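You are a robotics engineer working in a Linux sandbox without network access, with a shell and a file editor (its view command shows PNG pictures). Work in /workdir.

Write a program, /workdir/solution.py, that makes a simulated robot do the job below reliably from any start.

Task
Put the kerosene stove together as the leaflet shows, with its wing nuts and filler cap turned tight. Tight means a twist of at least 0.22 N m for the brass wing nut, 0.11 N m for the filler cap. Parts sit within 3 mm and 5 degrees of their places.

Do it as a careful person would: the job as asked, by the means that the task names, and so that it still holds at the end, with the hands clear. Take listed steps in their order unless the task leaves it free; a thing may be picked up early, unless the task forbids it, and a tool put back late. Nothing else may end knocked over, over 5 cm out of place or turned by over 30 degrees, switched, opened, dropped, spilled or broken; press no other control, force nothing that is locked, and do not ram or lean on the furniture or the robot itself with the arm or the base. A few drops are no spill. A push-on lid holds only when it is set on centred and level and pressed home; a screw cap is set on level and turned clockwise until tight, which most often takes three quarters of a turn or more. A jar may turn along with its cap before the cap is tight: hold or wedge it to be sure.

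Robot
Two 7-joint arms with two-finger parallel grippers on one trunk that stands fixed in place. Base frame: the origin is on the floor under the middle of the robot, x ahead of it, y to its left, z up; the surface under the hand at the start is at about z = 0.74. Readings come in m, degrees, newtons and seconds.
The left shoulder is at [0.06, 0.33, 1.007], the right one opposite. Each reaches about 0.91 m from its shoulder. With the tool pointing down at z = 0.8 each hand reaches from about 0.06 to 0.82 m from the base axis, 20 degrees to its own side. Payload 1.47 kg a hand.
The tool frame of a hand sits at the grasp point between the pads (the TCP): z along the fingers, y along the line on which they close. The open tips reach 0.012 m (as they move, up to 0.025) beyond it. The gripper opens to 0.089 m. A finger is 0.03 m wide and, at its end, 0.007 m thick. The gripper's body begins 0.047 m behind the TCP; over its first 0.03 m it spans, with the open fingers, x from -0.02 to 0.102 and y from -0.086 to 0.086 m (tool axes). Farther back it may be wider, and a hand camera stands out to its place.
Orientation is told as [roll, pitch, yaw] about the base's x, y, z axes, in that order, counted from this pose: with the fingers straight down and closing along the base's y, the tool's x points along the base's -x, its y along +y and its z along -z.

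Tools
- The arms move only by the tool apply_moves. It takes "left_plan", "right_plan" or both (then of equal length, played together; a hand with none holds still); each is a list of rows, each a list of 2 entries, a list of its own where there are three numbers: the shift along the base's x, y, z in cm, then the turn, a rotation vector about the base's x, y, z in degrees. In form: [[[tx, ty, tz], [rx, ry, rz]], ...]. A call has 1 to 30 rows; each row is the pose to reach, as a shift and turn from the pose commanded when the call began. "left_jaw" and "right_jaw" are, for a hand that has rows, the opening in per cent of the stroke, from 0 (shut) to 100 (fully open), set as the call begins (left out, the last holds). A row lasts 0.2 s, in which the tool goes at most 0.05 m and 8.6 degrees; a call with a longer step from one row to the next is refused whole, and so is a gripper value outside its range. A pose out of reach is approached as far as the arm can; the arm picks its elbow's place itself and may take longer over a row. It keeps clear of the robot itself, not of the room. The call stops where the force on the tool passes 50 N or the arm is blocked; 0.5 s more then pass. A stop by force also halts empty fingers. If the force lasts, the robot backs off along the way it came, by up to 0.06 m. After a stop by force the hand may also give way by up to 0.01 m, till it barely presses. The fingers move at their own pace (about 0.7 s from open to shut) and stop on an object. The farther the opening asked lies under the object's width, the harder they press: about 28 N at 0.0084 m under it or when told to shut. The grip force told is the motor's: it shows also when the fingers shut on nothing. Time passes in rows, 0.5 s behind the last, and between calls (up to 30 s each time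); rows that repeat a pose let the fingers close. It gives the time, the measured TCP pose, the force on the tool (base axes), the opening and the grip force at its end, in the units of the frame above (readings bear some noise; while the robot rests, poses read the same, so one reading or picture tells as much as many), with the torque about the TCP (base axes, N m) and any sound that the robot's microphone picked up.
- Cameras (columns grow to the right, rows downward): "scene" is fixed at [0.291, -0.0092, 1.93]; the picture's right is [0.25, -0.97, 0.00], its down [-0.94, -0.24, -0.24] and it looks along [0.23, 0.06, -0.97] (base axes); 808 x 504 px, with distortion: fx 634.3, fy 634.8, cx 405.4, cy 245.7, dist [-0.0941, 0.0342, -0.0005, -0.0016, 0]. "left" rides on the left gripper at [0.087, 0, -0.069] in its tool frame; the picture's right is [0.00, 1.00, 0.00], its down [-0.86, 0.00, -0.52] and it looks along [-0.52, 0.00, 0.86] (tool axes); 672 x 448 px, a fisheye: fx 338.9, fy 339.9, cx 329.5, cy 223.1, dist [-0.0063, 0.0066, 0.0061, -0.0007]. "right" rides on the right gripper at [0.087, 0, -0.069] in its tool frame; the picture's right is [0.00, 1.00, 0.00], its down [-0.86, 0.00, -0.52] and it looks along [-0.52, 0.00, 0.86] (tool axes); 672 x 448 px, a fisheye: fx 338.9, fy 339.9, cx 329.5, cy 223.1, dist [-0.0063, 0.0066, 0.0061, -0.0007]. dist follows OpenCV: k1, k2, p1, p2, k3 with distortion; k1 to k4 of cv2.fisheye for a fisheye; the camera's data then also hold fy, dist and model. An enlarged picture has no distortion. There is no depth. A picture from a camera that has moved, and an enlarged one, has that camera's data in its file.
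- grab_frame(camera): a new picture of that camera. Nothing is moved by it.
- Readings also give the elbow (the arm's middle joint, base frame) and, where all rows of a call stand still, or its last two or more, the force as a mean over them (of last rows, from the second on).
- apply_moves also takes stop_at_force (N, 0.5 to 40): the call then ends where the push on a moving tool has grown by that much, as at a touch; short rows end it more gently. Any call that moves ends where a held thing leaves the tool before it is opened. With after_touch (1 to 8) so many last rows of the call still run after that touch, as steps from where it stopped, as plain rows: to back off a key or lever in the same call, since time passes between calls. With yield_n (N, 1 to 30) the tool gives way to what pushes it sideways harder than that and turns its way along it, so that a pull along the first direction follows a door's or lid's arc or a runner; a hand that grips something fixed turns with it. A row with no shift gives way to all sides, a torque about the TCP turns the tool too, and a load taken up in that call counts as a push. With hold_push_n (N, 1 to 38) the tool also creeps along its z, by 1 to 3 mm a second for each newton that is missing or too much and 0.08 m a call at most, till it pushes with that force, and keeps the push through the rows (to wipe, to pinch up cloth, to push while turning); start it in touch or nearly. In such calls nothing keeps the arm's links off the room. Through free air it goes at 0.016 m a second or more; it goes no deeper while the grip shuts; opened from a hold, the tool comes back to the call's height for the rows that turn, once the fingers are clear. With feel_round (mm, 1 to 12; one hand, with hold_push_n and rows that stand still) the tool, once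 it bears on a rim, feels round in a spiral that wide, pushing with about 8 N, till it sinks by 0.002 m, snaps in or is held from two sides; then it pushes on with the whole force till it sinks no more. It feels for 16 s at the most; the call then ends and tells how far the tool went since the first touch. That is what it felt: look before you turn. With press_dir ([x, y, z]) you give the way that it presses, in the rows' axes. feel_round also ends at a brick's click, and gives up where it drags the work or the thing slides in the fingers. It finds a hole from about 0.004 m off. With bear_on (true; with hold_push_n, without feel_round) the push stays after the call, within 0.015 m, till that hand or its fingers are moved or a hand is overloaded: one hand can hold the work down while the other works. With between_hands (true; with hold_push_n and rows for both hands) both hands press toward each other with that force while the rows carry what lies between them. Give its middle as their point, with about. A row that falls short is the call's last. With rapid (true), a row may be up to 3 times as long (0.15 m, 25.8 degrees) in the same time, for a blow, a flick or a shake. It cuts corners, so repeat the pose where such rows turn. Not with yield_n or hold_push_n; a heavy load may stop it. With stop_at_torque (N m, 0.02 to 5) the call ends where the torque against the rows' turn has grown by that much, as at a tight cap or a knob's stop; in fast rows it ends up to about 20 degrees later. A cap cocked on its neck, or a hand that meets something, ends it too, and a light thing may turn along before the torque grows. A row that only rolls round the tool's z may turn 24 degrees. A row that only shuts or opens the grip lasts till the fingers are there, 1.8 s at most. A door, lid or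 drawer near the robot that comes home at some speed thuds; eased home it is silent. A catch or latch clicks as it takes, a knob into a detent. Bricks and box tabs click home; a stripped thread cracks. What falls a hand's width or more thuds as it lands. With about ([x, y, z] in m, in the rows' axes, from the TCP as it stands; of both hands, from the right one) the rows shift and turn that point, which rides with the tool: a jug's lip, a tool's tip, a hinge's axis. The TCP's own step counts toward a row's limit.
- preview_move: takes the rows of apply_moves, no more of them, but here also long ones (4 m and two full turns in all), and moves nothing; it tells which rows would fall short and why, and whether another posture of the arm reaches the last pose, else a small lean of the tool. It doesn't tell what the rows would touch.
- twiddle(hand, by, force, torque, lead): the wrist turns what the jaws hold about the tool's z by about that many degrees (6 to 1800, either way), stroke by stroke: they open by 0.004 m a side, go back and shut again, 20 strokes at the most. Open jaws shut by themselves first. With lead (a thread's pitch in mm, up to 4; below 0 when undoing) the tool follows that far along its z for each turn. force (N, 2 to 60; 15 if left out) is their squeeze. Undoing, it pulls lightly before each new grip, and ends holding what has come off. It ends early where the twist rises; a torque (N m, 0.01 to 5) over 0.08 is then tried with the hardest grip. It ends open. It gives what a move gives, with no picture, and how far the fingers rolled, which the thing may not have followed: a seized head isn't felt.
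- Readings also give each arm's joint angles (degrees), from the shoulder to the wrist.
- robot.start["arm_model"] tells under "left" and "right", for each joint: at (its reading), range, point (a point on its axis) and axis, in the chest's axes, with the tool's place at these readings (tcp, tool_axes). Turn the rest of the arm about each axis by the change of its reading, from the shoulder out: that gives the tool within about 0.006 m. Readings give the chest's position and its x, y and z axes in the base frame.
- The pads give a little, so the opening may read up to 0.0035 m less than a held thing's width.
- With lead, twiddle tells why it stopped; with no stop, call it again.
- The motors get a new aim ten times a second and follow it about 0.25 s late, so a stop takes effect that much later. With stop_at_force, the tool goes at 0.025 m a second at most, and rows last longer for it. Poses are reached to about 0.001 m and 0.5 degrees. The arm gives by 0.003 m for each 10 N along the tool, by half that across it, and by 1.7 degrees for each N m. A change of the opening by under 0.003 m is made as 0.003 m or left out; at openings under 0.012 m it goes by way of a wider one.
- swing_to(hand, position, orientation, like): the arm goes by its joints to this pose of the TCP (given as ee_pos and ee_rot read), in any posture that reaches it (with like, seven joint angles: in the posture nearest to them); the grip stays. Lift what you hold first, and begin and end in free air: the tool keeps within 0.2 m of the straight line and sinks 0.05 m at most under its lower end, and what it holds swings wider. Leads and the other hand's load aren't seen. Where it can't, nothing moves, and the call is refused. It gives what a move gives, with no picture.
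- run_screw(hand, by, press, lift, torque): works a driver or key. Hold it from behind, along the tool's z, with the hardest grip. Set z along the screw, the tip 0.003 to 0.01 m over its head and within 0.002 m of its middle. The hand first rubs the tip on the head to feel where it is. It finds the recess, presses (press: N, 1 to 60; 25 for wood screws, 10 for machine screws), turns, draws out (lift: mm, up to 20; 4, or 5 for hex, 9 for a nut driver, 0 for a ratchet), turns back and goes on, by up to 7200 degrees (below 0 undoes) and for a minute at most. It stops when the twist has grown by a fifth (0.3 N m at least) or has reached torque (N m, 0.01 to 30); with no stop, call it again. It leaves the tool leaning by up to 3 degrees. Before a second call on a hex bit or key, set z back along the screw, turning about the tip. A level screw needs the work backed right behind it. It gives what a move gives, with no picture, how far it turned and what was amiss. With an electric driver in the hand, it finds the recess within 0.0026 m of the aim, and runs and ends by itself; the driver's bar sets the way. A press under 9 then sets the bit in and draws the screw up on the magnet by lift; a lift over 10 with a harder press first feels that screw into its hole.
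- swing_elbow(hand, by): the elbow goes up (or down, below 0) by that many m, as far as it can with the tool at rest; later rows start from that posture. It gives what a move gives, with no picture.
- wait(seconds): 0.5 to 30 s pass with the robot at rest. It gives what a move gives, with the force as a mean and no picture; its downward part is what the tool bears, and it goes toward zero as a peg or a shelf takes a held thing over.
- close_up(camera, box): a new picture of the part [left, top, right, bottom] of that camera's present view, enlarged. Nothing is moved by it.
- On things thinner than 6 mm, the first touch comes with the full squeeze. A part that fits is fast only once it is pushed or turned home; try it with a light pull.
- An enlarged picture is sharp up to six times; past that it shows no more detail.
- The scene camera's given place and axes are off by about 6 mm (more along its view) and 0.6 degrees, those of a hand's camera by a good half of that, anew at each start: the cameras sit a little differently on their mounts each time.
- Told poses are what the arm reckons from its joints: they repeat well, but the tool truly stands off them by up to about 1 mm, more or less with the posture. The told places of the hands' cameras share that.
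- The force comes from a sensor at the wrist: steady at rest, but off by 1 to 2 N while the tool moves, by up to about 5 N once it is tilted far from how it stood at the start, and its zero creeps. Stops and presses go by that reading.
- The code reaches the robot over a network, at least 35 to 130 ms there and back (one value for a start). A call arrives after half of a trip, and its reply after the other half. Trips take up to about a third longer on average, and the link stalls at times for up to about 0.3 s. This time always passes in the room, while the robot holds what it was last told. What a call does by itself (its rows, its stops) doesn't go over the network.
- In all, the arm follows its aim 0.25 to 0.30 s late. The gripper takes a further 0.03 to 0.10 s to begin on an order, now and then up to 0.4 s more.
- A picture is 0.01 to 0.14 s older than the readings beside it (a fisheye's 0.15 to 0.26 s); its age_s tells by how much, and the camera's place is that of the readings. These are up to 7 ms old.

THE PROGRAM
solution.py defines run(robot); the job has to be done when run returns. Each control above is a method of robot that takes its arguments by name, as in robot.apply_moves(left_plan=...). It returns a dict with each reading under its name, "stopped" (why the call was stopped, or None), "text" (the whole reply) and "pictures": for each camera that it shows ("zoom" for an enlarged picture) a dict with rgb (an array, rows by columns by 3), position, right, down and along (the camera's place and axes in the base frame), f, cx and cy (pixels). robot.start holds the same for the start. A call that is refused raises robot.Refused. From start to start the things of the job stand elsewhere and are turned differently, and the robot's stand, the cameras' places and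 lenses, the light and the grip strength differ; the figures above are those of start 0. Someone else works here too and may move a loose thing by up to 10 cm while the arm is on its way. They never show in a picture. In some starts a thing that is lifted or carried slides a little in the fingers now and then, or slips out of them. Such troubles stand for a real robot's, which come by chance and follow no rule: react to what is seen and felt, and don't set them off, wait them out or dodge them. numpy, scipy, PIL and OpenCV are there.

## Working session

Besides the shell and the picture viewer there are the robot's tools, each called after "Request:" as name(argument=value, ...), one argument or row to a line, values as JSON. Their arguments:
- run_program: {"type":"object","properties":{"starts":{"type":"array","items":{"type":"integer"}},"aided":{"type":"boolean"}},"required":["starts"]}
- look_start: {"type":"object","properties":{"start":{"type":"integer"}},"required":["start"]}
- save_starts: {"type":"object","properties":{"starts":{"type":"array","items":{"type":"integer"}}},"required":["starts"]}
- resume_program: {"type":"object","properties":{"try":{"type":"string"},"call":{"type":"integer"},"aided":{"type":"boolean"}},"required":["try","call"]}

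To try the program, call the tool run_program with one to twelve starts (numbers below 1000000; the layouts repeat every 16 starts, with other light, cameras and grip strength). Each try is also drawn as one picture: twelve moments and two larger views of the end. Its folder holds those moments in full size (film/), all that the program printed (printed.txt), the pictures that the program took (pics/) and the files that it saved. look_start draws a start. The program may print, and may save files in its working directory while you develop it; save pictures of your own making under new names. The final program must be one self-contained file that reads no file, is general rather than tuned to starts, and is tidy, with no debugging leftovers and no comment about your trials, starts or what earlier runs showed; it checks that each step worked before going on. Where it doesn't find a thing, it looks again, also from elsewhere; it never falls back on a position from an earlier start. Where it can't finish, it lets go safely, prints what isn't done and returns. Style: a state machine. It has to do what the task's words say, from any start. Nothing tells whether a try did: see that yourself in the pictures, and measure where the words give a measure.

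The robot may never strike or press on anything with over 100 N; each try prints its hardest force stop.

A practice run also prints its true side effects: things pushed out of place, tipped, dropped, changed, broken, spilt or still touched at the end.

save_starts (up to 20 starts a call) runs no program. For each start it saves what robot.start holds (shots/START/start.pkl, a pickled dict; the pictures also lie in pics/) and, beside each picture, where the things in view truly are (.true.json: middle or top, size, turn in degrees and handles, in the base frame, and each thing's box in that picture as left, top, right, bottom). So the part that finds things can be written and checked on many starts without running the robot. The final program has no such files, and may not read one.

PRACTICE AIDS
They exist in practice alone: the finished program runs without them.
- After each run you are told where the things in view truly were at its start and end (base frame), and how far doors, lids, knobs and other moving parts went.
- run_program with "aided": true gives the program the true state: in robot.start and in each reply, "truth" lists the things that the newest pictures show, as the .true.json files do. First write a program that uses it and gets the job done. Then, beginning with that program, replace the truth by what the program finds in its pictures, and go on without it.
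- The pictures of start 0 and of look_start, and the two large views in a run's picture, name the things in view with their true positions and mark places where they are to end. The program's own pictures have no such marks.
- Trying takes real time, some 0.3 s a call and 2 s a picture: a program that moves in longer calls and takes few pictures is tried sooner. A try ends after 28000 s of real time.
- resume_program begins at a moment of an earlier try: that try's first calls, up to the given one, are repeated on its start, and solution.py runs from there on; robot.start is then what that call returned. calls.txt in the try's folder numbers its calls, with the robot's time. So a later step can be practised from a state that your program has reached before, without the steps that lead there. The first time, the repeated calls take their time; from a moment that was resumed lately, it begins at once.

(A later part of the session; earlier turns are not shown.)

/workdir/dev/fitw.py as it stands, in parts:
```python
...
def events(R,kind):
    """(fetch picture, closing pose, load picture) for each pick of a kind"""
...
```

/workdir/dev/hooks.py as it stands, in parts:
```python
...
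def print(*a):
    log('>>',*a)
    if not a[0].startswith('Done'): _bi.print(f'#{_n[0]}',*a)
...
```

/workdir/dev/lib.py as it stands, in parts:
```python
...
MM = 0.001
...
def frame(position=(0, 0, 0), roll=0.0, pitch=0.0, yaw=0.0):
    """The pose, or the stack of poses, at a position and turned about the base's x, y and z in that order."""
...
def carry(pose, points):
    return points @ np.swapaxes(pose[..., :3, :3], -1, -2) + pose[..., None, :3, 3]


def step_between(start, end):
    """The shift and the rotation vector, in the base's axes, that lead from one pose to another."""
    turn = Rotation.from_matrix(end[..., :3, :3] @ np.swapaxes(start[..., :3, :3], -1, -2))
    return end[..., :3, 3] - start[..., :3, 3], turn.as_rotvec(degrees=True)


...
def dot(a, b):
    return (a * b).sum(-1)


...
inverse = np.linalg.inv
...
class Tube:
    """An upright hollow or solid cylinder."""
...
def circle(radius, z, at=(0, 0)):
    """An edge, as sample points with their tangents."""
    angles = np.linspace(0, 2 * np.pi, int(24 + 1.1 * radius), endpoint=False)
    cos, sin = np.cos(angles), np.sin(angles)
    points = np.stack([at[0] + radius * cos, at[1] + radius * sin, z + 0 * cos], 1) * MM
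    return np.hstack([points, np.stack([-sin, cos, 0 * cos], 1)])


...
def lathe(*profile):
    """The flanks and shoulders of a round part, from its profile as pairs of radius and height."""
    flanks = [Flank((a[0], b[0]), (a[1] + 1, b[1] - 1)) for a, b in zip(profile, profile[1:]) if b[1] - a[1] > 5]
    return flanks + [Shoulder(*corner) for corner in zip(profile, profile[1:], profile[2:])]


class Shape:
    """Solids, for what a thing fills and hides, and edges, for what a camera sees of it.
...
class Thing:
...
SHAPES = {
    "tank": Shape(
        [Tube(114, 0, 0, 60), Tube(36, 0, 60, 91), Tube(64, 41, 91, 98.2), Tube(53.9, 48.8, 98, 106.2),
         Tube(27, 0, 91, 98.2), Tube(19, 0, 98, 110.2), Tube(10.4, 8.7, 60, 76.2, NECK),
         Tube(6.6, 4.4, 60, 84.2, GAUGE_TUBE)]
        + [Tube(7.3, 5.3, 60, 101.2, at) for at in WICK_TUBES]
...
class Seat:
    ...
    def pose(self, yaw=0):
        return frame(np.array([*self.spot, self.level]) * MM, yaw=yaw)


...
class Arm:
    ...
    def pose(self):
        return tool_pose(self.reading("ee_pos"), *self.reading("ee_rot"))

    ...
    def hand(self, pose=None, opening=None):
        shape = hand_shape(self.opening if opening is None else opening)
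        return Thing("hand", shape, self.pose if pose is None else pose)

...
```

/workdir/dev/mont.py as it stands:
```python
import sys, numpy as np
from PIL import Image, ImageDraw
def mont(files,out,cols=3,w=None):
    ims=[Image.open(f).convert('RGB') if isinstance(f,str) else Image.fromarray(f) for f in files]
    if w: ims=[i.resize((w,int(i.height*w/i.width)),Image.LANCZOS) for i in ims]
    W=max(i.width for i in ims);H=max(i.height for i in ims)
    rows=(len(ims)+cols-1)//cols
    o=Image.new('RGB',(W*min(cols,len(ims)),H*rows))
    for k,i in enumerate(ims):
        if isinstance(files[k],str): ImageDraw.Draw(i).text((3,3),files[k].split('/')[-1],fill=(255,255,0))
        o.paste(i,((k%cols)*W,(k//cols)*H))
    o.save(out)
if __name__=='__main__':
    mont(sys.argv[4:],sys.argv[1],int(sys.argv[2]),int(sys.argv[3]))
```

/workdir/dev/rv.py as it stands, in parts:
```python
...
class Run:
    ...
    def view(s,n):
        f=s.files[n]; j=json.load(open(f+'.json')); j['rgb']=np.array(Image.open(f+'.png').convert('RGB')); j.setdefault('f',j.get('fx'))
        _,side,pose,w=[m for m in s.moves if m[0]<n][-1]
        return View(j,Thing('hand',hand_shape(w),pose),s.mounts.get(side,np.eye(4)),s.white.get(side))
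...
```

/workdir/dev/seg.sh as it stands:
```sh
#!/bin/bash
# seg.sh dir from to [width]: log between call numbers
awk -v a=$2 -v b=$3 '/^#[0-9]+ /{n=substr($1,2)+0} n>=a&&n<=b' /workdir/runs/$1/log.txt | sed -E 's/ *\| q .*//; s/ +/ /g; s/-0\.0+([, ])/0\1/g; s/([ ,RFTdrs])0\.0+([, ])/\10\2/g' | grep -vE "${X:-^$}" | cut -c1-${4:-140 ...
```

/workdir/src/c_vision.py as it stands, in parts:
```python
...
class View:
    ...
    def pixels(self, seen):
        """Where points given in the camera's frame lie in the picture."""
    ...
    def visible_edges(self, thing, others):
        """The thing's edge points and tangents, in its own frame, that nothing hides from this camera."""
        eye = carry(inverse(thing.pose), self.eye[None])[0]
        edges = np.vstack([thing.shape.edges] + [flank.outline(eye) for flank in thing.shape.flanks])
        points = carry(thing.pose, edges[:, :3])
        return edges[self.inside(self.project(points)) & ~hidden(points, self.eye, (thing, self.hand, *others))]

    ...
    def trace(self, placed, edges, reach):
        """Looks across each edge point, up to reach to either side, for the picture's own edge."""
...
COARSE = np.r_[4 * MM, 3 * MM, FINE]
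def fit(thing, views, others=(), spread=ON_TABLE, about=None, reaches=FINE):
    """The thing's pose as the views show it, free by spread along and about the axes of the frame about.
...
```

View /workdir/v/a.png

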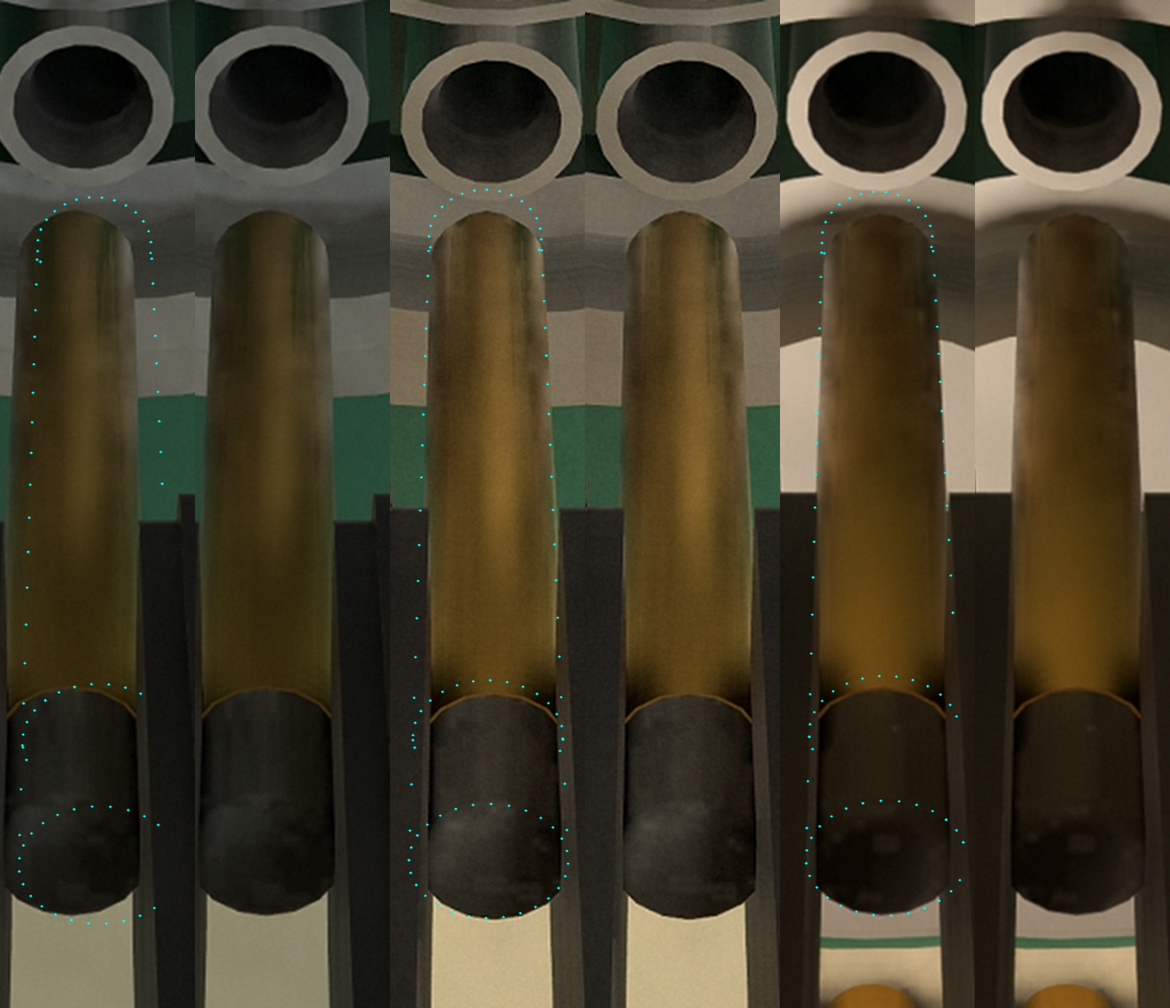

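```bash
cd /workdir; cat > dev/fitw2.py <<'EOF'
from fitw import *
from scipy.optimize import minimize
data=[]
for s in (45,36,40,38,33):
    R=Run(f'031_start{s}')
    for f,g,h in events(R,'wick')[:3]:
        vf,vh=R.view(f),R.view(h)
        p=frame(carry(g,np.array([[0,0,.0249]]))[0]*(1,1,0)+(0,0,.748)); data.append((vf,vh,g,p))
def wick(rt,zt,band,rf,zf,H):
    return Shape([Tube(3.9,0,2,58.5),Tube(3,0,0,60)],[circle(4,band)],lathe((0,0),(rf,0),(4,zf),(4,band))+lathe((rt,band),(rt,zt),(0,H)))
def run(k,show=False):
    S=wick(*k); S.reach=1e3; tot=[]; D=[]
    for vf,vh,g,p in data:
        p,m=fit(Thing('wick',S,p),[vf],[Thing('rack',SHAPES['rack'],frame((*p[:2,3],.74)))],(2*MM,2*MM,.05*MM,.2,.2,.1),reaches=COARSE[2:])
        held=inverse(g)@p; held[1,3]=0; q0=vh.hand.pose@held
        pads=vh.hand.pose@frame((0,0,.019))
        q,m2=fit(Thing('wick',S,q0),[vh],[],(.15*MM,1*MM,.15*MM,1,.15,.1),pads)
        q3,m3=fit(Thing('wick',S,q0),[vh],[],(.7*MM,.5*MM,.5*MM,1.5,1.5,1),pads)
        d=step_between(q0,q3); D.append(np.r_[d[0]@pads[:3,:3]*1000,d[1]@pads[:3,:3],m.share,m2.share,m3.share])
        for v,pp in((vf,p),(vh,q)):
            t=Thing('wick',S,pp); e=v.visible_edges(t,[]); e=e[e[:,2]>.026] if v is vf else e; placed=inverse(v.pose)@pp
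            px,n,f,sc=v.trace(placed,e,0.5*MM); err=dot(px-v.pixels(carry(placed,e[:,:3])),n)/sc*1000
            tot.append(np.minimum(np.abs(np.where(f,err,1)),0.5).mean())
    if show: print(k,np.mean(tot[::2]),np.mean(tot[1::2]),'\n',np.mean(D,0),'\n',np.std(D,0))
    return np.mean(tot)
k=[3.85,58.85,52,3.0,1.5,60.]; best=run(k,True)
for i in (2,3,4,0,1,2,3,4):
    for d in ((-.5,.5,-.2,.2) if i else (-.1,.1)):
        t=list(k); t[i]=round(t[i]+d,2); e=run(t)
        if e<best-.0005: best,k=e,t
run(k,True)
EOF
cd dev; time python fitw2.py; python mont.py ../v/a.png 2 560 ../runs/031_start45/o0096_look_at_guide_tank.jpg ../runs/031_start45/o0122_look_at_load_wick.jpg
```

```text
[3.85, 58.85, 52, 3.0, 1.5, 60.0] 0.10998024765665387 0.16981093413856047 
 [0.04 0.19 0.01 0.23 0.04 0.01 0.92 0.81 0.85] 
 [0.52 0.38 0.18 0.4  0.41 0.02 0.05 0.07 0.04]
[3.85, 59.15, 51.3, 3.0, 2.2, 60.0] 0.07212896012309442 0.14556772273506038 
 [ 0.22  0.2   0.02  0.19  0.09 -0.    0.98  0.85  0.9 ] 
 [0.47 0.38 0.22 0.36 0.2  0.01 0.02 0.09 0.05]
real	0m14.049s
user	0m13.922s
sys	0m0.284s
```

View /workdir/v/a.png

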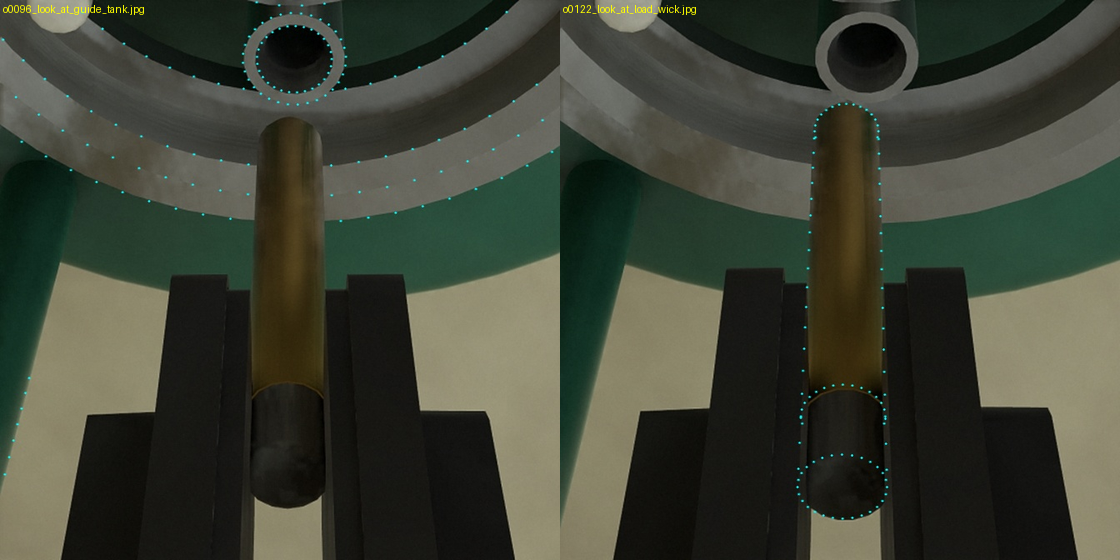

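```bash
cd /workdir; F(){ X='^==|^#' dev/seg.sh $1 $2 $3 ${4:-150}; echo; }; grep "RELAY" runs/031_start33/log.txt; F 031_start33 583 588; F 031_start33 680 690; F 031_start38 82 86;  F 031_start39 60 68; grep -E "discover (rack|dipstick)" runs/031_start3[89]/log.txt | cut -c1-140
```

```text
  errand dipstick left RELAY [281.0,-196.4,743.0 | 0.0,83.5,120.0] 4.6 0,-16,-174 -> 0,-15,120 cpu 3
>> Done: nut.
 errand nut left seat 2.8 -0,0,-17 -> -0,0,122 cpu 0
 fit review rack M(0.69,202) d-1.0,1.2,-0.1 r0,0,0 s-0.5
 fit review nut M(0.18,33) d1.0,0.7,0 r0,0,-0.9 s0.1
 search review nut [(0.65, '[301.2,428.6,740.0 | 0,0,177.6]')]
>> The nut stands elsewhere now.
 errand nut left seat 3.0 0,-0,178 -> -0,0,122 cpu 0
 fit review rack M(0.89,239) d1.3,0.5,-0.1 r0,0,0.1 s-0.6
 fit review nut M(0.91,169) d0.7,-0.3,0 r0,0.0,0.4 s-0.9
 find_near fetch nut M(0.97,179) d0.3,-0.8,0 r0,0.0,0.5 s0.1

>> Done: nut.
>> Looking again for the nut.

 fit look_at_guide tank M(0.91,163) d0.5,0.1,0 r0,0,0 s0.0
 fit shows_seated wick M(0.85,52) d-0.2,-0.1,-1.9 r-0.5,-0.5,0 s-0.6
>> Done: wick.
 errand wick left seat 1.0 -0,-0,101 -> 0,-0,-150 cpu 0
 fit review rack M(0.82,270) d1.6,-0.5,0 r0,0,-0.2 s-0.4
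 fit review dipstick M(0.29,27) d0.6,2.0,0 r0.6,0,4.8 s-0.2
 search review dipstick [(0.79, '[448.5,409.3,743.1 | 0.9,83.6,76.5]')]
>> The dipstick stands elsewhere now.
 errand wick left seat 1.0 -0,-0,101 -> 0,-0,-150 cpu 0
 fit review rack M(0.74,243) d1.3,-0.7,0 r0,0,-0.2 s-0.4
 fit review dipstick M(0.68,53) d-0.4,-0.7,0 r0,0,0.3 s0.7
 find_near fetch wick M(0.85,57) d0.7,-0.2,0 r0,0,0.0 s-0.9

 fit look_at_load nut M(0.24,36) d-0.4,-0.2,-0.1 r-0.1,-0.4,-0.2 s-0.7
 best_fit look_at_load nut M(0.80,115) d0,2.9,1.1 r-0.6,0.6,-0.2 s1.0
 errand nut right RELAY [420.0,100.0,740.0 | 0,0.0,0.0] 0 0,-0,180 -> 0,-0,180 cpu 1
 fit review rack M(0.32,57) d2.6,0.9,0 r0,0,-0.9 s-0.2
 search review rack [(0.4, '[501.7,304.6,740.0 | 0,0,87.8]')]
>> The rack stands elsewhere now.
 fit review nut M(0.43,79) d0.3,0,0 r0,0,-0.2 s-0.0
 fit review nut M(0.41,75) d-2.2,0.7,0 r0,0,-1.4 s-0.1
 fit review nut M(0.79,118) d-1.5,-0.8,0 r0,0,0.8 s-1.8
>> Setback: the tank is out of reach and can't be drawn nearer.

runs/031_start38/log.txt:  search discover rack [(0.74, '[419.4,380.3,739.9 | 0.0,-0.0,85.6]')]
runs/031_start38/log.txt:  search discover dipstick [(0.6, '[499.3,449.2,743.0 | -4.3,83.5,171.0]')]
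runs/031_start39/log.txt:  search discover rack [(0.71, '[501.0,311.8,740.0 | -0.0,0.0,88.5]')]
runs/031_start39/log.txt:  search discover dipstick [(0.6, '[380.5,455.4,742.7 | -4.9,83.1,39.0]')]
```

```bash
cd /workdir; wc -l src/*; cat src/a_geometry.py src/b_parts.py
```

```text
  315 src/a_geometry.py
  213 src/b_parts.py
  400 src/c_vision.py
  212 src/d_arm.py
  152 src/e_bench.py
  236 src/f_planner.py
  509 src/g_task.py
 2037 total
"""Puts the kerosene stove together with a two-armed robot.

The hand cameras find every part by its colour and then fit its edges to a model of it. A small planner
chooses hand, grip and path. A state machine works through the leaflet and checks each step before the next.
Lengths are in metres (in the shape tables in millimetres), angles in degrees, poses are 4 x 4 matrices.
"""
import copy
import functools
import itertools
import math
from dataclasses import dataclass, replace
from enum import Enum

import cv2
import numpy as np
from scipy.spatial.transform import Rotation

MM = 0.001
TABLE = 0.74


class Trouble(Exception):
    """A step did not work out; the text says why."""


# ---------------------------------------------------------------------------------------------- geometry

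def frame(position=(0, 0, 0), roll=0.0, pitch=0.0, yaw=0.0):
    """The pose, or the stack of poses, at a position and turned about the base's x, y and z in that order."""
    angles = np.stack(np.broadcast_arrays(roll, pitch, yaw), -1)
    shape = np.broadcast_shapes(angles.shape, np.shape(position))[:-1]
    pose = np.zeros(shape + (4, 4))
    turns = Rotation.from_euler("xyz", angles.reshape(-1, 3), degrees=True).as_matrix()
    pose[..., :3, :3] = turns.reshape(angles.shape + (3,))
    pose[..., :3, 3] = position
    pose[..., 3, 3] = 1
    return pose


def twist(vector):
    """The pose that shifts by vector[:3] and turns by the rotation vector vector[3:]."""
    pose = np.eye(4)
    pose[:3, :3] = cv2.Rodrigues(np.radians(np.asarray(vector[3:], float)))[0]
    pose[:3, 3] = vector[:3]
    return pose


def shifted(pose, x=0.0, y=0.0, z=0.0):
    """The pose moved along the base's axes."""
    return frame((x, y, z)) @ pose


def carry(pose, points):
    return points @ np.swapaxes(pose[..., :3, :3], -1, -2) + pose[..., None, :3, 3]


def step_between(start, end):
    """The shift and the rotation vector, in the base's axes, that lead from one pose to another."""
    turn = Rotation.from_matrix(end[..., :3, :3] @ np.swapaxes(start[..., :3, :3], -1, -2))
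    return end[..., :3, 3] - start[..., :3, 3], turn.as_rotvec(degrees=True)


def length(vectors):
    return np.linalg.norm(vectors, axis=-1)


def unit(vectors):
    return vectors / np.maximum(length(vectors), 1e-12)[..., None]


def dot(a, b):
    return (a * b).sum(-1)


def wrap(angle, period=360.0):
    return (angle + period / 2) % period - period / 2


def bearing(vector):
    return np.degrees(np.arctan2(vector[..., 1], vector[..., 0]))


def polar(radius, angle):
    return radius * math.cos(math.radians(angle)), radius * math.sin(math.radians(angle))


def around(point, half):
    """The corners of a level square about the point."""
    return point[:2] - half, point[:2] + half


def lean(pose):
    """The angle between a pose's z axis and the base's."""
    return math.degrees(math.acos(np.clip(pose[2, 2], -1, 1)))


inverse = np.linalg.inv
FINGERS_DOWN = frame(pitch=180)


def tool_pose(position, roll=0.0, pitch=0.0, yaw=0.0):
    return frame(position, roll, pitch, yaw) @ FINGERS_DOWN


def tool_angles(pose):
    return Rotation.from_matrix((pose @ FINGERS_DOWN)[..., :3, :3]).as_euler("xyz", degrees=True)


def span(low, high, step):
    return np.linspace(low, high, max(2, math.ceil(abs(high - low) / step) + 1))


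class Tube:
    """An upright hollow or solid cylinder."""

    def __init__(self, outer, inner, low, high, at=(0, 0)):
        self.outer, self.inner, self.low, self.high = np.array([outer, inner, low, high]) * MM
        self.at = np.array(at) * MM

    def distance(self, points):
        radius = np.hypot(points[..., 0] - self.at[0], points[..., 1] - self.at[1])
        across = np.maximum(radius - self.outer, self.inner - radius) if self.inner else radius - self.outer
        along = np.maximum(points[..., 2] - self.high, self.low - points[..., 2])
        return np.hypot(np.maximum(across, 0), np.maximum(along, 0)) + np.minimum(np.maximum(across, along), 0)

    def hides(self, points, rays, reach):
        """Whether the rays that leave the points meet the tube within their reach."""
        flat, way = points[:, :2] - self.at, rays[:, :2]
        square = np.maximum(dot(way, way), 1e-12)
        nearest = -dot(flat, way) / square
        miss = dot(flat, flat) - nearest ** 2 * square
        outer = np.sqrt(np.maximum((self.outer - 0.3 * MM) ** 2 - miss, 0) / square)
        inner = np.sqrt(np.maximum((self.inner + 0.3 * MM) ** 2 - miss, 0) / square) * (self.inner > 0)
        rise = np.where(np.abs(rays[:, 2]) < 1e-9, 1e-9, rays[:, 2])
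        levels = (np.array([[self.low + 0.2 * MM], [self.high - 0.2 * MM]]) - points[:, 2]) / rise
        first, last = np.maximum(levels.min(0), MM), np.minimum(levels.max(0), reach)
        return ((np.minimum(last, nearest - inner) > np.maximum(first, nearest - outer))
                | (np.minimum(last, nearest + outer) > np.maximum(first, nearest + inner)))

    def skin(self, step):
        rings = [(self.outer, z) for z in span(self.low, self.high, step)]
        rings += [(r, z) for r in span(self.inner, self.outer, step)[:-1] for z in (self.low, self.high)]
        return np.array([(*(self.at + polar(r, angle)), z) for r, z in rings
                         for angle in np.linspace(0, 360, int(6.3 * r / step) + 6, endpoint=False)])


class Box:
    """A box given by its extents, turned about z."""

    def __init__(self, xs, ys, zs, yaw=0):
        extents = np.sort(np.array([xs, ys, zs]) * MM)
        self.half = (extents[:, 1] - extents[:, 0]) / 2
        self.pose = frame(yaw=yaw) @ frame(extents.mean(1))

    def local(self, points):
        return (points - self.pose[:3, 3]) @ self.pose[:3, :3]

    def distance(self, points):
        beyond = np.abs(self.local(points)) - self.half
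        return length(np.maximum(beyond, 0)) + np.minimum(beyond.max(-1), 0)

    def hides(self, points, rays, reach):
        start, way = self.local(points), rays @ self.pose[:3, :3]
        way = np.where(np.abs(way) < 1e-9, 1e-9, way)
        walls = np.stack([(sign * (self.half - 0.3 * MM) - start) / way for sign in (-1, 1)])
        return np.minimum(walls.max(0).min(1), reach) > np.maximum(walls.min(0).max(1), MM)

    def skin(self, step):
        grid = np.array(list(itertools.product(*(span(-half, half, step) for half in self.half))))
        return carry(self.pose, grid[(np.abs(grid) > self.half - 1e-9).any(1)])


def circle(radius, z, at=(0, 0)):
    """An edge, as sample points with their tangents."""
    angles = np.linspace(0, 2 * np.pi, int(24 + 1.1 * radius), endpoint=False)
    cos, sin = np.cos(angles), np.sin(angles)
    points = np.stack([at[0] + radius * cos, at[1] + radius * sin, z + 0 * cos], 1) * MM
    return np.hstack([points, np.stack([-sin, cos, 0 * cos], 1)])


def polyline(*corners, yaw=0, step=3.0):
    """An edge, as sample points with their tangents."""
    corners = carry(frame(yaw=yaw), np.array(corners, float))
    return np.array([np.r_[(a + (b - a) * share) * MM, unit(b - a)] for a, b in zip(corners, corners[1:])
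                     for count in [math.ceil(length(b - a) / step)] for share in (np.arange(count) + 0.5) / count])


class Flank:
    """The side of a cylinder or cone, whose outline depends on where it is seen from."""

    def __init__(self, radii, heights, at=(0, 0)):
        shares = np.linspace(0, 1, 4 + int(abs(heights[1] - heights[0]) / 4))[:, None]
        self.radii = (radii[0] + (radii[1] - radii[0]) * shares) * MM
        self.heights = (heights[0] + (heights[1] - heights[0]) * shares) * MM
        self.slope = (radii[1] - radii[0]) / (heights[1] - heights[0])
        self.at = np.array(at) * MM

    def outline(self, eye):
        offset = eye[:2] - self.at
        cosine = (self.radii[0, 0] + self.slope * (eye[2] - self.heights[0, 0])) / max(length(offset), 1e-9)
        if abs(cosine) > 0.9:
            return np.zeros((0, 6))
        edges = []
        for side in (-1, 1):
            out = np.array(polar(1, bearing(offset) + side * math.degrees(math.acos(cosine))))
            tangent = np.tile(unit(np.r_[self.slope * out, 1]), (len(self.radii), 1))
            edges.append(np.hstack([self.at + self.radii * out, self.heights, tangent]))
        return np.vstack(edges)


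class Shoulder:
    """The round corner between two flanks, given by three points of the profile; it shows where it is the outline."""

    def __init__(self, *profile):
        self.slopes = np.diff(profile, axis=0)
        self.edge = circle(*profile[1])

    def outline(self, eye):
        sight = eye - self.edge[:, :3]
        outward = dot(unit(self.edge[:, :2]), sight[:, :2])
        below, above = (outward * rise - sight[:, 2] * run for run, rise in self.slopes)
        return self.edge[below * above < 0]


def lathe(*profile):
    """The flanks and shoulders of a round part, from its profile as pairs of radius and height."""
    flanks = [Flank((a[0], b[0]), (a[1] + 1, b[1] - 1)) for a, b in zip(profile, profile[1:]) if b[1] - a[1] > 5]
    return flanks + [Shoulder(*corner) for corner in zip(profile, profile[1:], profile[2:])]


class Shape:
    """Solids, for what a thing fills and hides, and edges, for what a camera sees of it.

    It looks the same again after a turn about z by its period; a round shape has none.
    """

    def __init__(self, solids, edges=(), flanks=(), period=None, step=7 * MM):
        self.solids, self.flanks, self.period = solids, flanks, period
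        self.edges = np.vstack([np.zeros((0, 6)), *edges])
        self.skin = np.vstack([solid.skin(step) for solid in solids])
        self.radius = length(self.skin[:, :2]).max()
        self.bounds = self.skin.min(0), self.skin.max(0)
        self.middle = np.mean(self.bounds, 0)
        self.reach = length(self.skin - self.middle).max()


@dataclass(eq=False)
class Thing:
    kind: str
    shape: Shape
    pose: np.ndarray

    @property
    def position(self):
        return self.pose[:3, 3]

    @property
    def middle(self):
        return self.pose[:3, :3] @ self.shape.middle + self.position

    @property
    def top(self):
        return self.pose[:3, 2] * self.shape.bounds[1][2] + self.position

    @property
    def skin(self):
        return carry(self.pose, self.shape.skin)

    @property
    def edges(self):
        return carry(self.pose, self.shape.edges[:, :3])

    def at(self, pose):
        return Thing(self.kind, self.shape, pose)

    def extent(self, margin):
        """The lowest and the highest corner of an upright box round the thing."""
        half = np.abs(self.pose[:3, :3]) @ (self.shape.bounds[1] - self.shape.middle) + margin
        return self.middle - half, self.middle + half

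    def distance(self, points, within=0.05):
        """How far the points are from the thing, told up to a limit."""
        local = (points - self.position) @ self.pose[:3, :3]
        near = ((local > self.shape.bounds[0] - within) & (local < self.shape.bounds[1] + within)).all(-1)
        distances = np.full(near.shape, within)
        if near.any():
            local = local[near]
            distances[near] = np.minimum(within, np.min([solid.distance(local) for solid in self.shape.solids], 0))
        return distances

    def hides(self, points, rays, reach):
        inward = inverse(self.pose)
        points, rays = carry(inward, points), rays @ inward[:3, :3].T
        return np.any([solid.hides(points, rays, reach) for solid in self.shape.solids], 0)

    def joined(self, parts):
        """The thing with the parts on it, as one thing to look at."""
        parts = [part.at(inverse(self.pose) @ part.pose) for part in parts]
        shape = copy.copy(self.shape)
        shape.solids = shape.solids + parts
        shape.edges = np.vstack([shape.edges] + [
            np.hstack([part.edges, part.shape.edges[:, 3:] @ part.pose[:3, :3].T]) for part in parts])
        return Thing(self.kind, shape, self.pose)


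def hidden(points, eyes, blockers):
    """Whether one of the blockers stands between each point and its eye."""
    points, eyes = np.broadcast_arrays(points, eyes)
    rays, reach, blocked = unit(eyes - points), length(eyes - points), np.zeros(len(points), bool)
    for blocker in blockers:
        along = np.clip(dot(blocker.middle - points, rays), 0, reach)
        near = ~blocked & (length(points + along[:, None] * rays - blocker.middle) < 1.2 * blocker.shape.reach)
        if near.any():
            blocked[near] = blocker.hides(points[near], rays[near], reach[near])
    return blocked


# ------------------------------------------------------------------------------------------------- parts

WICK_TUBES = [polar(34, angle) for angle in range(0, 360, 60)]
POSTS = [polar(96, angle) for angle in (90, 210, 330)]
NECK = polar(93, -90)
GAUGE_TUBE = polar(94.5, 30)
RACK_HOLES = [(x, 0, 8) for x in range(-90, 71, 32)]
BARS = range(0, 360, 72)


def sleeve(outer, height):
    return Shape([Tube(outer, outer - 3, 0, height)],
                 [circle(outer, height), circle(outer - 3, height), circle(outer, 0)],
                 [Flank((outer, outer), (4, height - 4))])


def wing(yaw):
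    profile = [(6.5, 9.3), (7.5, 15), (10, 17.5), (13, 18), (16, 16.5), (17, 13), (15, 8.5), (7.5, 3)]
    return [polyline(*[(x, y, z) for x, z in profile], yaw=yaw, step=1.5) for y in (-1.7, 1.7)]


SHAPES = {
    "tank": Shape(
        [Tube(114, 0, 0, 60), Tube(36, 0, 60, 91), Tube(64, 41, 91, 98.2), Tube(53.9, 48.8, 98, 106.2),
         Tube(27, 0, 91, 98.2), Tube(19, 0, 98, 110.2), Tube(10.4, 8.7, 60, 76.2, NECK),
         Tube(6.6, 4.4, 60, 84.2, GAUGE_TUBE)]
        + [Tube(7.3, 5.3, 60, 101.2, at) for at in WICK_TUBES]
        + [tube for at in POSTS for tube in (Tube(7, 0, 60, 190, at), Tube(3, 0, 190, 211, at))],
        [circle(19, 110.2), circle(22.05, 98.2), circle(27, 98.2), circle(41, 98.2), circle(48.8, 106.2),
         circle(53.9, 106.2), circle(64, 98.2)]
        + [circle(radius, 101.2, at) for at in WICK_TUBES for radius in (5.3, 7.3)]
        + [circle(radius, 76.2, NECK) for radius in (8.7, 10.4)]
        + [circle(radius, 84.2, GAUGE_TUBE) for radius in (4.4, 6.6)]
        + [edge for at in POSTS for edge in (circle(7, 190, at), circle(2.2, 211, at))],
        [flank for at in POSTS for flank in (Flank((7, 7), (110, 186), at), Flank((3, 3), (193, 209), at))],
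        period=360),
    "rack": Shape(
        [Box((-120, 120), (-25, 25), (0, 32))],
        [polyline((-120, -25, z), (120, -25, z), (120, 25, z), (-120, 25, z), (-120, -25, z)) for z in (0, 32)],
        period=180),
    "wick": Shape([Tube(4, 0, 0, 60)], [circle(4, 60), circle(4, 51), circle(4, 0)], [Flank((4, 4), (2, 58))]),
    "dipstick": Shape(
        [Tube(3, 0, 2.7, 33.5), Tube(1.5, 0, 0, 2.7), Tube(7.4, 0, 36.5, 48.2), Tube(5, 0, 33.5, 51)], [circle(5, 51)],
        lathe((0, 0), (1.5, 0), (3, 2.7), (3, 33.5)) + lathe((0, 33.5), (5.5, 33.5), (7.5, 36.5), (7.5, 48.2), (5, 51)),
        step=4 * MM),
    "cap": Shape([Tube(15.4, 0, 0, 16.5), Tube(14.7, 0, 0, 17)], [circle(15.45, 0), circle(14.75, 17)],
                 lathe((15.45, 0), (15.45, 16.3), (14.75, 17))),
    "narrow sleeve": sleeve(26, 68),
    "wide sleeve": sleeve(46, 78),
    "chimney": sleeve(60, 84),
    "spreader": Shape([Tube(22, 0, 0, 6), Tube(28, 0, 6, 9), Tube(7.5, 0, 9, 28)],
                      [circle(28, 9), circle(28, 6)], [Flank((7.5, 7.5), (16, 25))]),
    "plate": Shape(
        [Tube(120.5, 62.2, 0, 2.5), Tube(120.5, 117.5, 0, 12)],
        [circle(120.5, 12), circle(117.5, 12), circle(120.5, 0), circle(62.2, 2.5)]
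        + [circle(4, 2.5, at) for at in POSTS], period=120),
    "nut": Shape(
        [Tube(7, 3.15, 0, 9), Box((6, 17), (-1.7, 1.7), (7, 17)), Box((6, 17), (-1.7, 1.7), (7, 17), 180)],
        [circle(7.5, 0), circle(6.8, 9.3), circle(3.35, 9.3), *wing(0), *wing(180)],
        lathe((7.5, 0), (6.8, 9.3)), period=180, step=4 * MM),
    "pan ring": Shape(
        [Tube(60, 54, 0, 6), Tube(72, 54, 6, 10)]
        + [box for yaw in BARS for box in (Box((34, 101), (-3, 3), (29, 41), yaw),
                                           Box((56, 70), (-3, 3), (10, 29), yaw))],
        [circle(72, 10), circle(54, 10)]
        + [polyline((36, y, z), (99, y, z), yaw=yaw, step=5) for yaw in BARS for y in (-3, 3) for z in (29, 41)],
        period=72),
}


def fingertip(opening):
    """How far the fingertips reach beyond the TCP; the fingers swing on links."""
    return math.sqrt(0.055 ** 2 - (0.035465 - (0.089 - opening) / 2) ** 2) - 0.030039


def hand_shape(opening):
    """The hand with its camera, in the tool frame."""
    return hand_with_gap(round(2 * opening / MM) / 2)


@functools.cache
def hand_with_gap(gap):
    half, tip = gap / 2, fingertip(gap * MM) / MM
    fingers = [box for side in (-1, 1) for box in (
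        Box((-15, 15), (side * half, side * (half + 7)), (tip - 42, tip)),
        Box((-11, 11), (side * (half + 7), side * (half + 13.5)), (tip - 42, tip - 9)),
        Box((-15, 15), (side * (half - 10), side * (half + 19)), (tip - 58, tip - 38)),
        Box((-8, 8), (side * half, side * min(half + 50, 87)), (-95, tip - 52)))]
    body = [Box((-28, 32), (-51, 51), (-150, -45)), Box((-58, -28), (-20, 20), (-120, -80)),
            Box((92, 112), (-18, 18), (-102, -62)), Box((70, 92), (-18, 18), (-102, -74)),
            Box((30, 80), (-5, 5), (-135, -100)), Tube(48, 0, -290, -150)]
    shape = Shape(fingers + body, step=22 * MM)
    shape.skin = np.vstack([shape.skin] + [box.skin(6 * MM) for box in fingers[0::4] + fingers[1::4]])
    shape.solids = fingers + body[:1]
    return shape


@dataclass
class Grip:
    """A way to hold a part: the tool's pose in the part's frame, the part's width there, the opening to come with."""
    pose: np.ndarray
    width: float
    opening: float
    cost: float = 0.0

    @property
    def release(self):
        return max(self.width + 8 * MM, 13 * MM)

    def turned(self, yaw):
        return Grip(frame(yaw=yaw) @ self.pose, self.width, self.opening, self.cost)


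def pinches(point, depth, width, opening, pitches=(0, 10, -10, 20, -20, 30, -30), base=np.eye(4), cost=0.0):
    """Grips on a point, closing along y, with the lowest corner of the fingertips depth under it (all in mm)."""
    grips = []
    for pitch, yaw in itertools.product(pitches, (0, 180)):
        cos, sin = polar(1, abs(pitch))
        inward = min(15, depth / max(2 * sin, 1e-9))
        upward = (depth - inward * sin) / cos
        pad = np.array([np.sign(pitch) * (inward - 15), 0, fingertip(width * MM) / MM - upward])
        pose = base @ tool_pose(np.array(point) * MM, 0, pitch, yaw) @ frame(-pad * MM)
        grips.append(Grip(pose, width * MM, opening * MM, cost + abs(pitch) / 7))
    return grips


ANY_TURN = range(0, 360, 15)
LYING_DIPSTICK = frame((0, 0, 7.8 * MM), pitch=83.5) @ frame((0, 0, -42.25 * MM))

GRIPS = {
    "wick": (pinches((0, 0, 56), 10, 8, 22, (0, 10, -10, 20, -20)), ANY_TURN[:12]),
    "dipstick": (pinches((0, 0, 7.5), 6.3, 15, 27, (35, 45, 25, 55, 0, 15, -15, -30, -45), inverse(LYING_DIPSTICK)), [0]),
    "cap": (pinches((0, 0, 11), 7, 30.4, 44, (0,)), ANY_TURN[:12]),
    "narrow sleeve": (pinches((0, 0, 58), 12, 52, 70), ANY_TURN[:12]),
    "spreader": (pinches((0, 0, 22), 9, 15, 34), ANY_TURN[:12]),
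    "wide sleeve": (pinches((0, 43.2, 73), 5, 5.7, 22), ANY_TURN),
    "chimney": (pinches((0, 57.5, 79), 5, 5, 22), ANY_TURN),
    "plate": (pinches((0, 0, 1), 1, 58, 65, (0,), frame((0, -90 * MM, 0.7 * MM), roll=-1.5)), ANY_TURN),
    "nut": (pinches((0, 0, 5), 3, 14.5, 26) + pinches((0, 0, 13), 8, 34, 44, base=frame(yaw=90), cost=1.5), [0]),
    "pan ring": (pinches((53, 0, 36), 9, 6, 22, (0,)) + pinches((53, 0, 36), 11, 6, 22, (10, -10, 20, -20), cost=3), BARS),
    "tank": (pinches((0, 0, 106), 3.3, 38, 48, (0, 10, -10)), ANY_TURN[:12]),
    "rack": (pinches((0, 0, 24), 12, 50, 64), [0]),
}


@dataclass
class Thread:
    """How a part is screwed down, with lengths in mm.

    When set on, it stands slack above its home. The fingertips work at tips above its foot, and the jaws change
    between shut and wide. A winged part is driven by its wings, which lie loosely between the jaws.
    """
    pitch: float
    slack: float
    tips: float
    shut: float
    wide: float
    torque: float
    winged: bool

    @property
    def angle(self):
        """About how far the part has to be turned."""
        return 360 * self.slack / self.pitch


CAP_THREAD = Thread(2.0, 4.5, 4.0, 0, 42, 0.2, False)
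NUT_THREAD = Thread(1.0, 6.5, 10.5, 8, 40, 0.34, True)


@dataclass(eq=False)
class Seat:
    """Where a part belongs on the tank, with heights in mm.

    Its foot is home at level. Counted from there, it is brought at hover, meets its guide at entry, is surely in
    the guide below inside, and is let go at drop or, without one, where it bears.
    """
    kind: str
    spot: tuple
    level: float
    hover: float
    entry: float
    inside: float
    drop: float = None
    yaws: range = ANY_TURN
    thread: Thread = None
    guide: str = "tank"

    @property
    def rest(self):
        """How far over its home the part is when the hand lets go."""
        return (self.thread.slack if self.thread else self.drop or 0) * MM

    def pose(self, yaw=0):
        return frame(np.array([*self.spot, self.level]) * MM, yaw=yaw)


MIDDLE = (0, 0)
LEAFLET = [
    *(Seat("wick", spot, 60, 62, 41, 30, drop=9) for spot in WICK_TUBES),
    Seat("dipstick", GAUGE_TUBE, 60, 45, 24, 14, drop=3),
    Seat("cap", NECK, 62, 40, 14, 8, thread=CAP_THREAD),
    Seat("narrow sleeve", MIDDLE, 98.2, 40, 14, 3),
    Seat("spreader", MIDDLE, 160.2, 35, 6, 3),
    Seat("wide sleeve", MIDDLE, 98.2, 105, 71, 6.5, drop=5),
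    Seat("chimney", MIDDLE, 98.2, 105, 78, 7, drop=6.5),
    Seat("plate", MIDDLE, 190, 42, 21, 3, yaws=range(0, 360, 120)),
    *(Seat("nut", spot, 192.5, 40, 18.5, 14, thread=NUT_THREAD) for spot in POSTS),
    Seat("pan ring", MIDDLE, 186.5, 50, 6, 3, yaws=range(-90, 270, 72), guide="plate"),
]
ON_THE_TABLE = Seat("any", MIDDLE, 0, 95, 0, 6)
```

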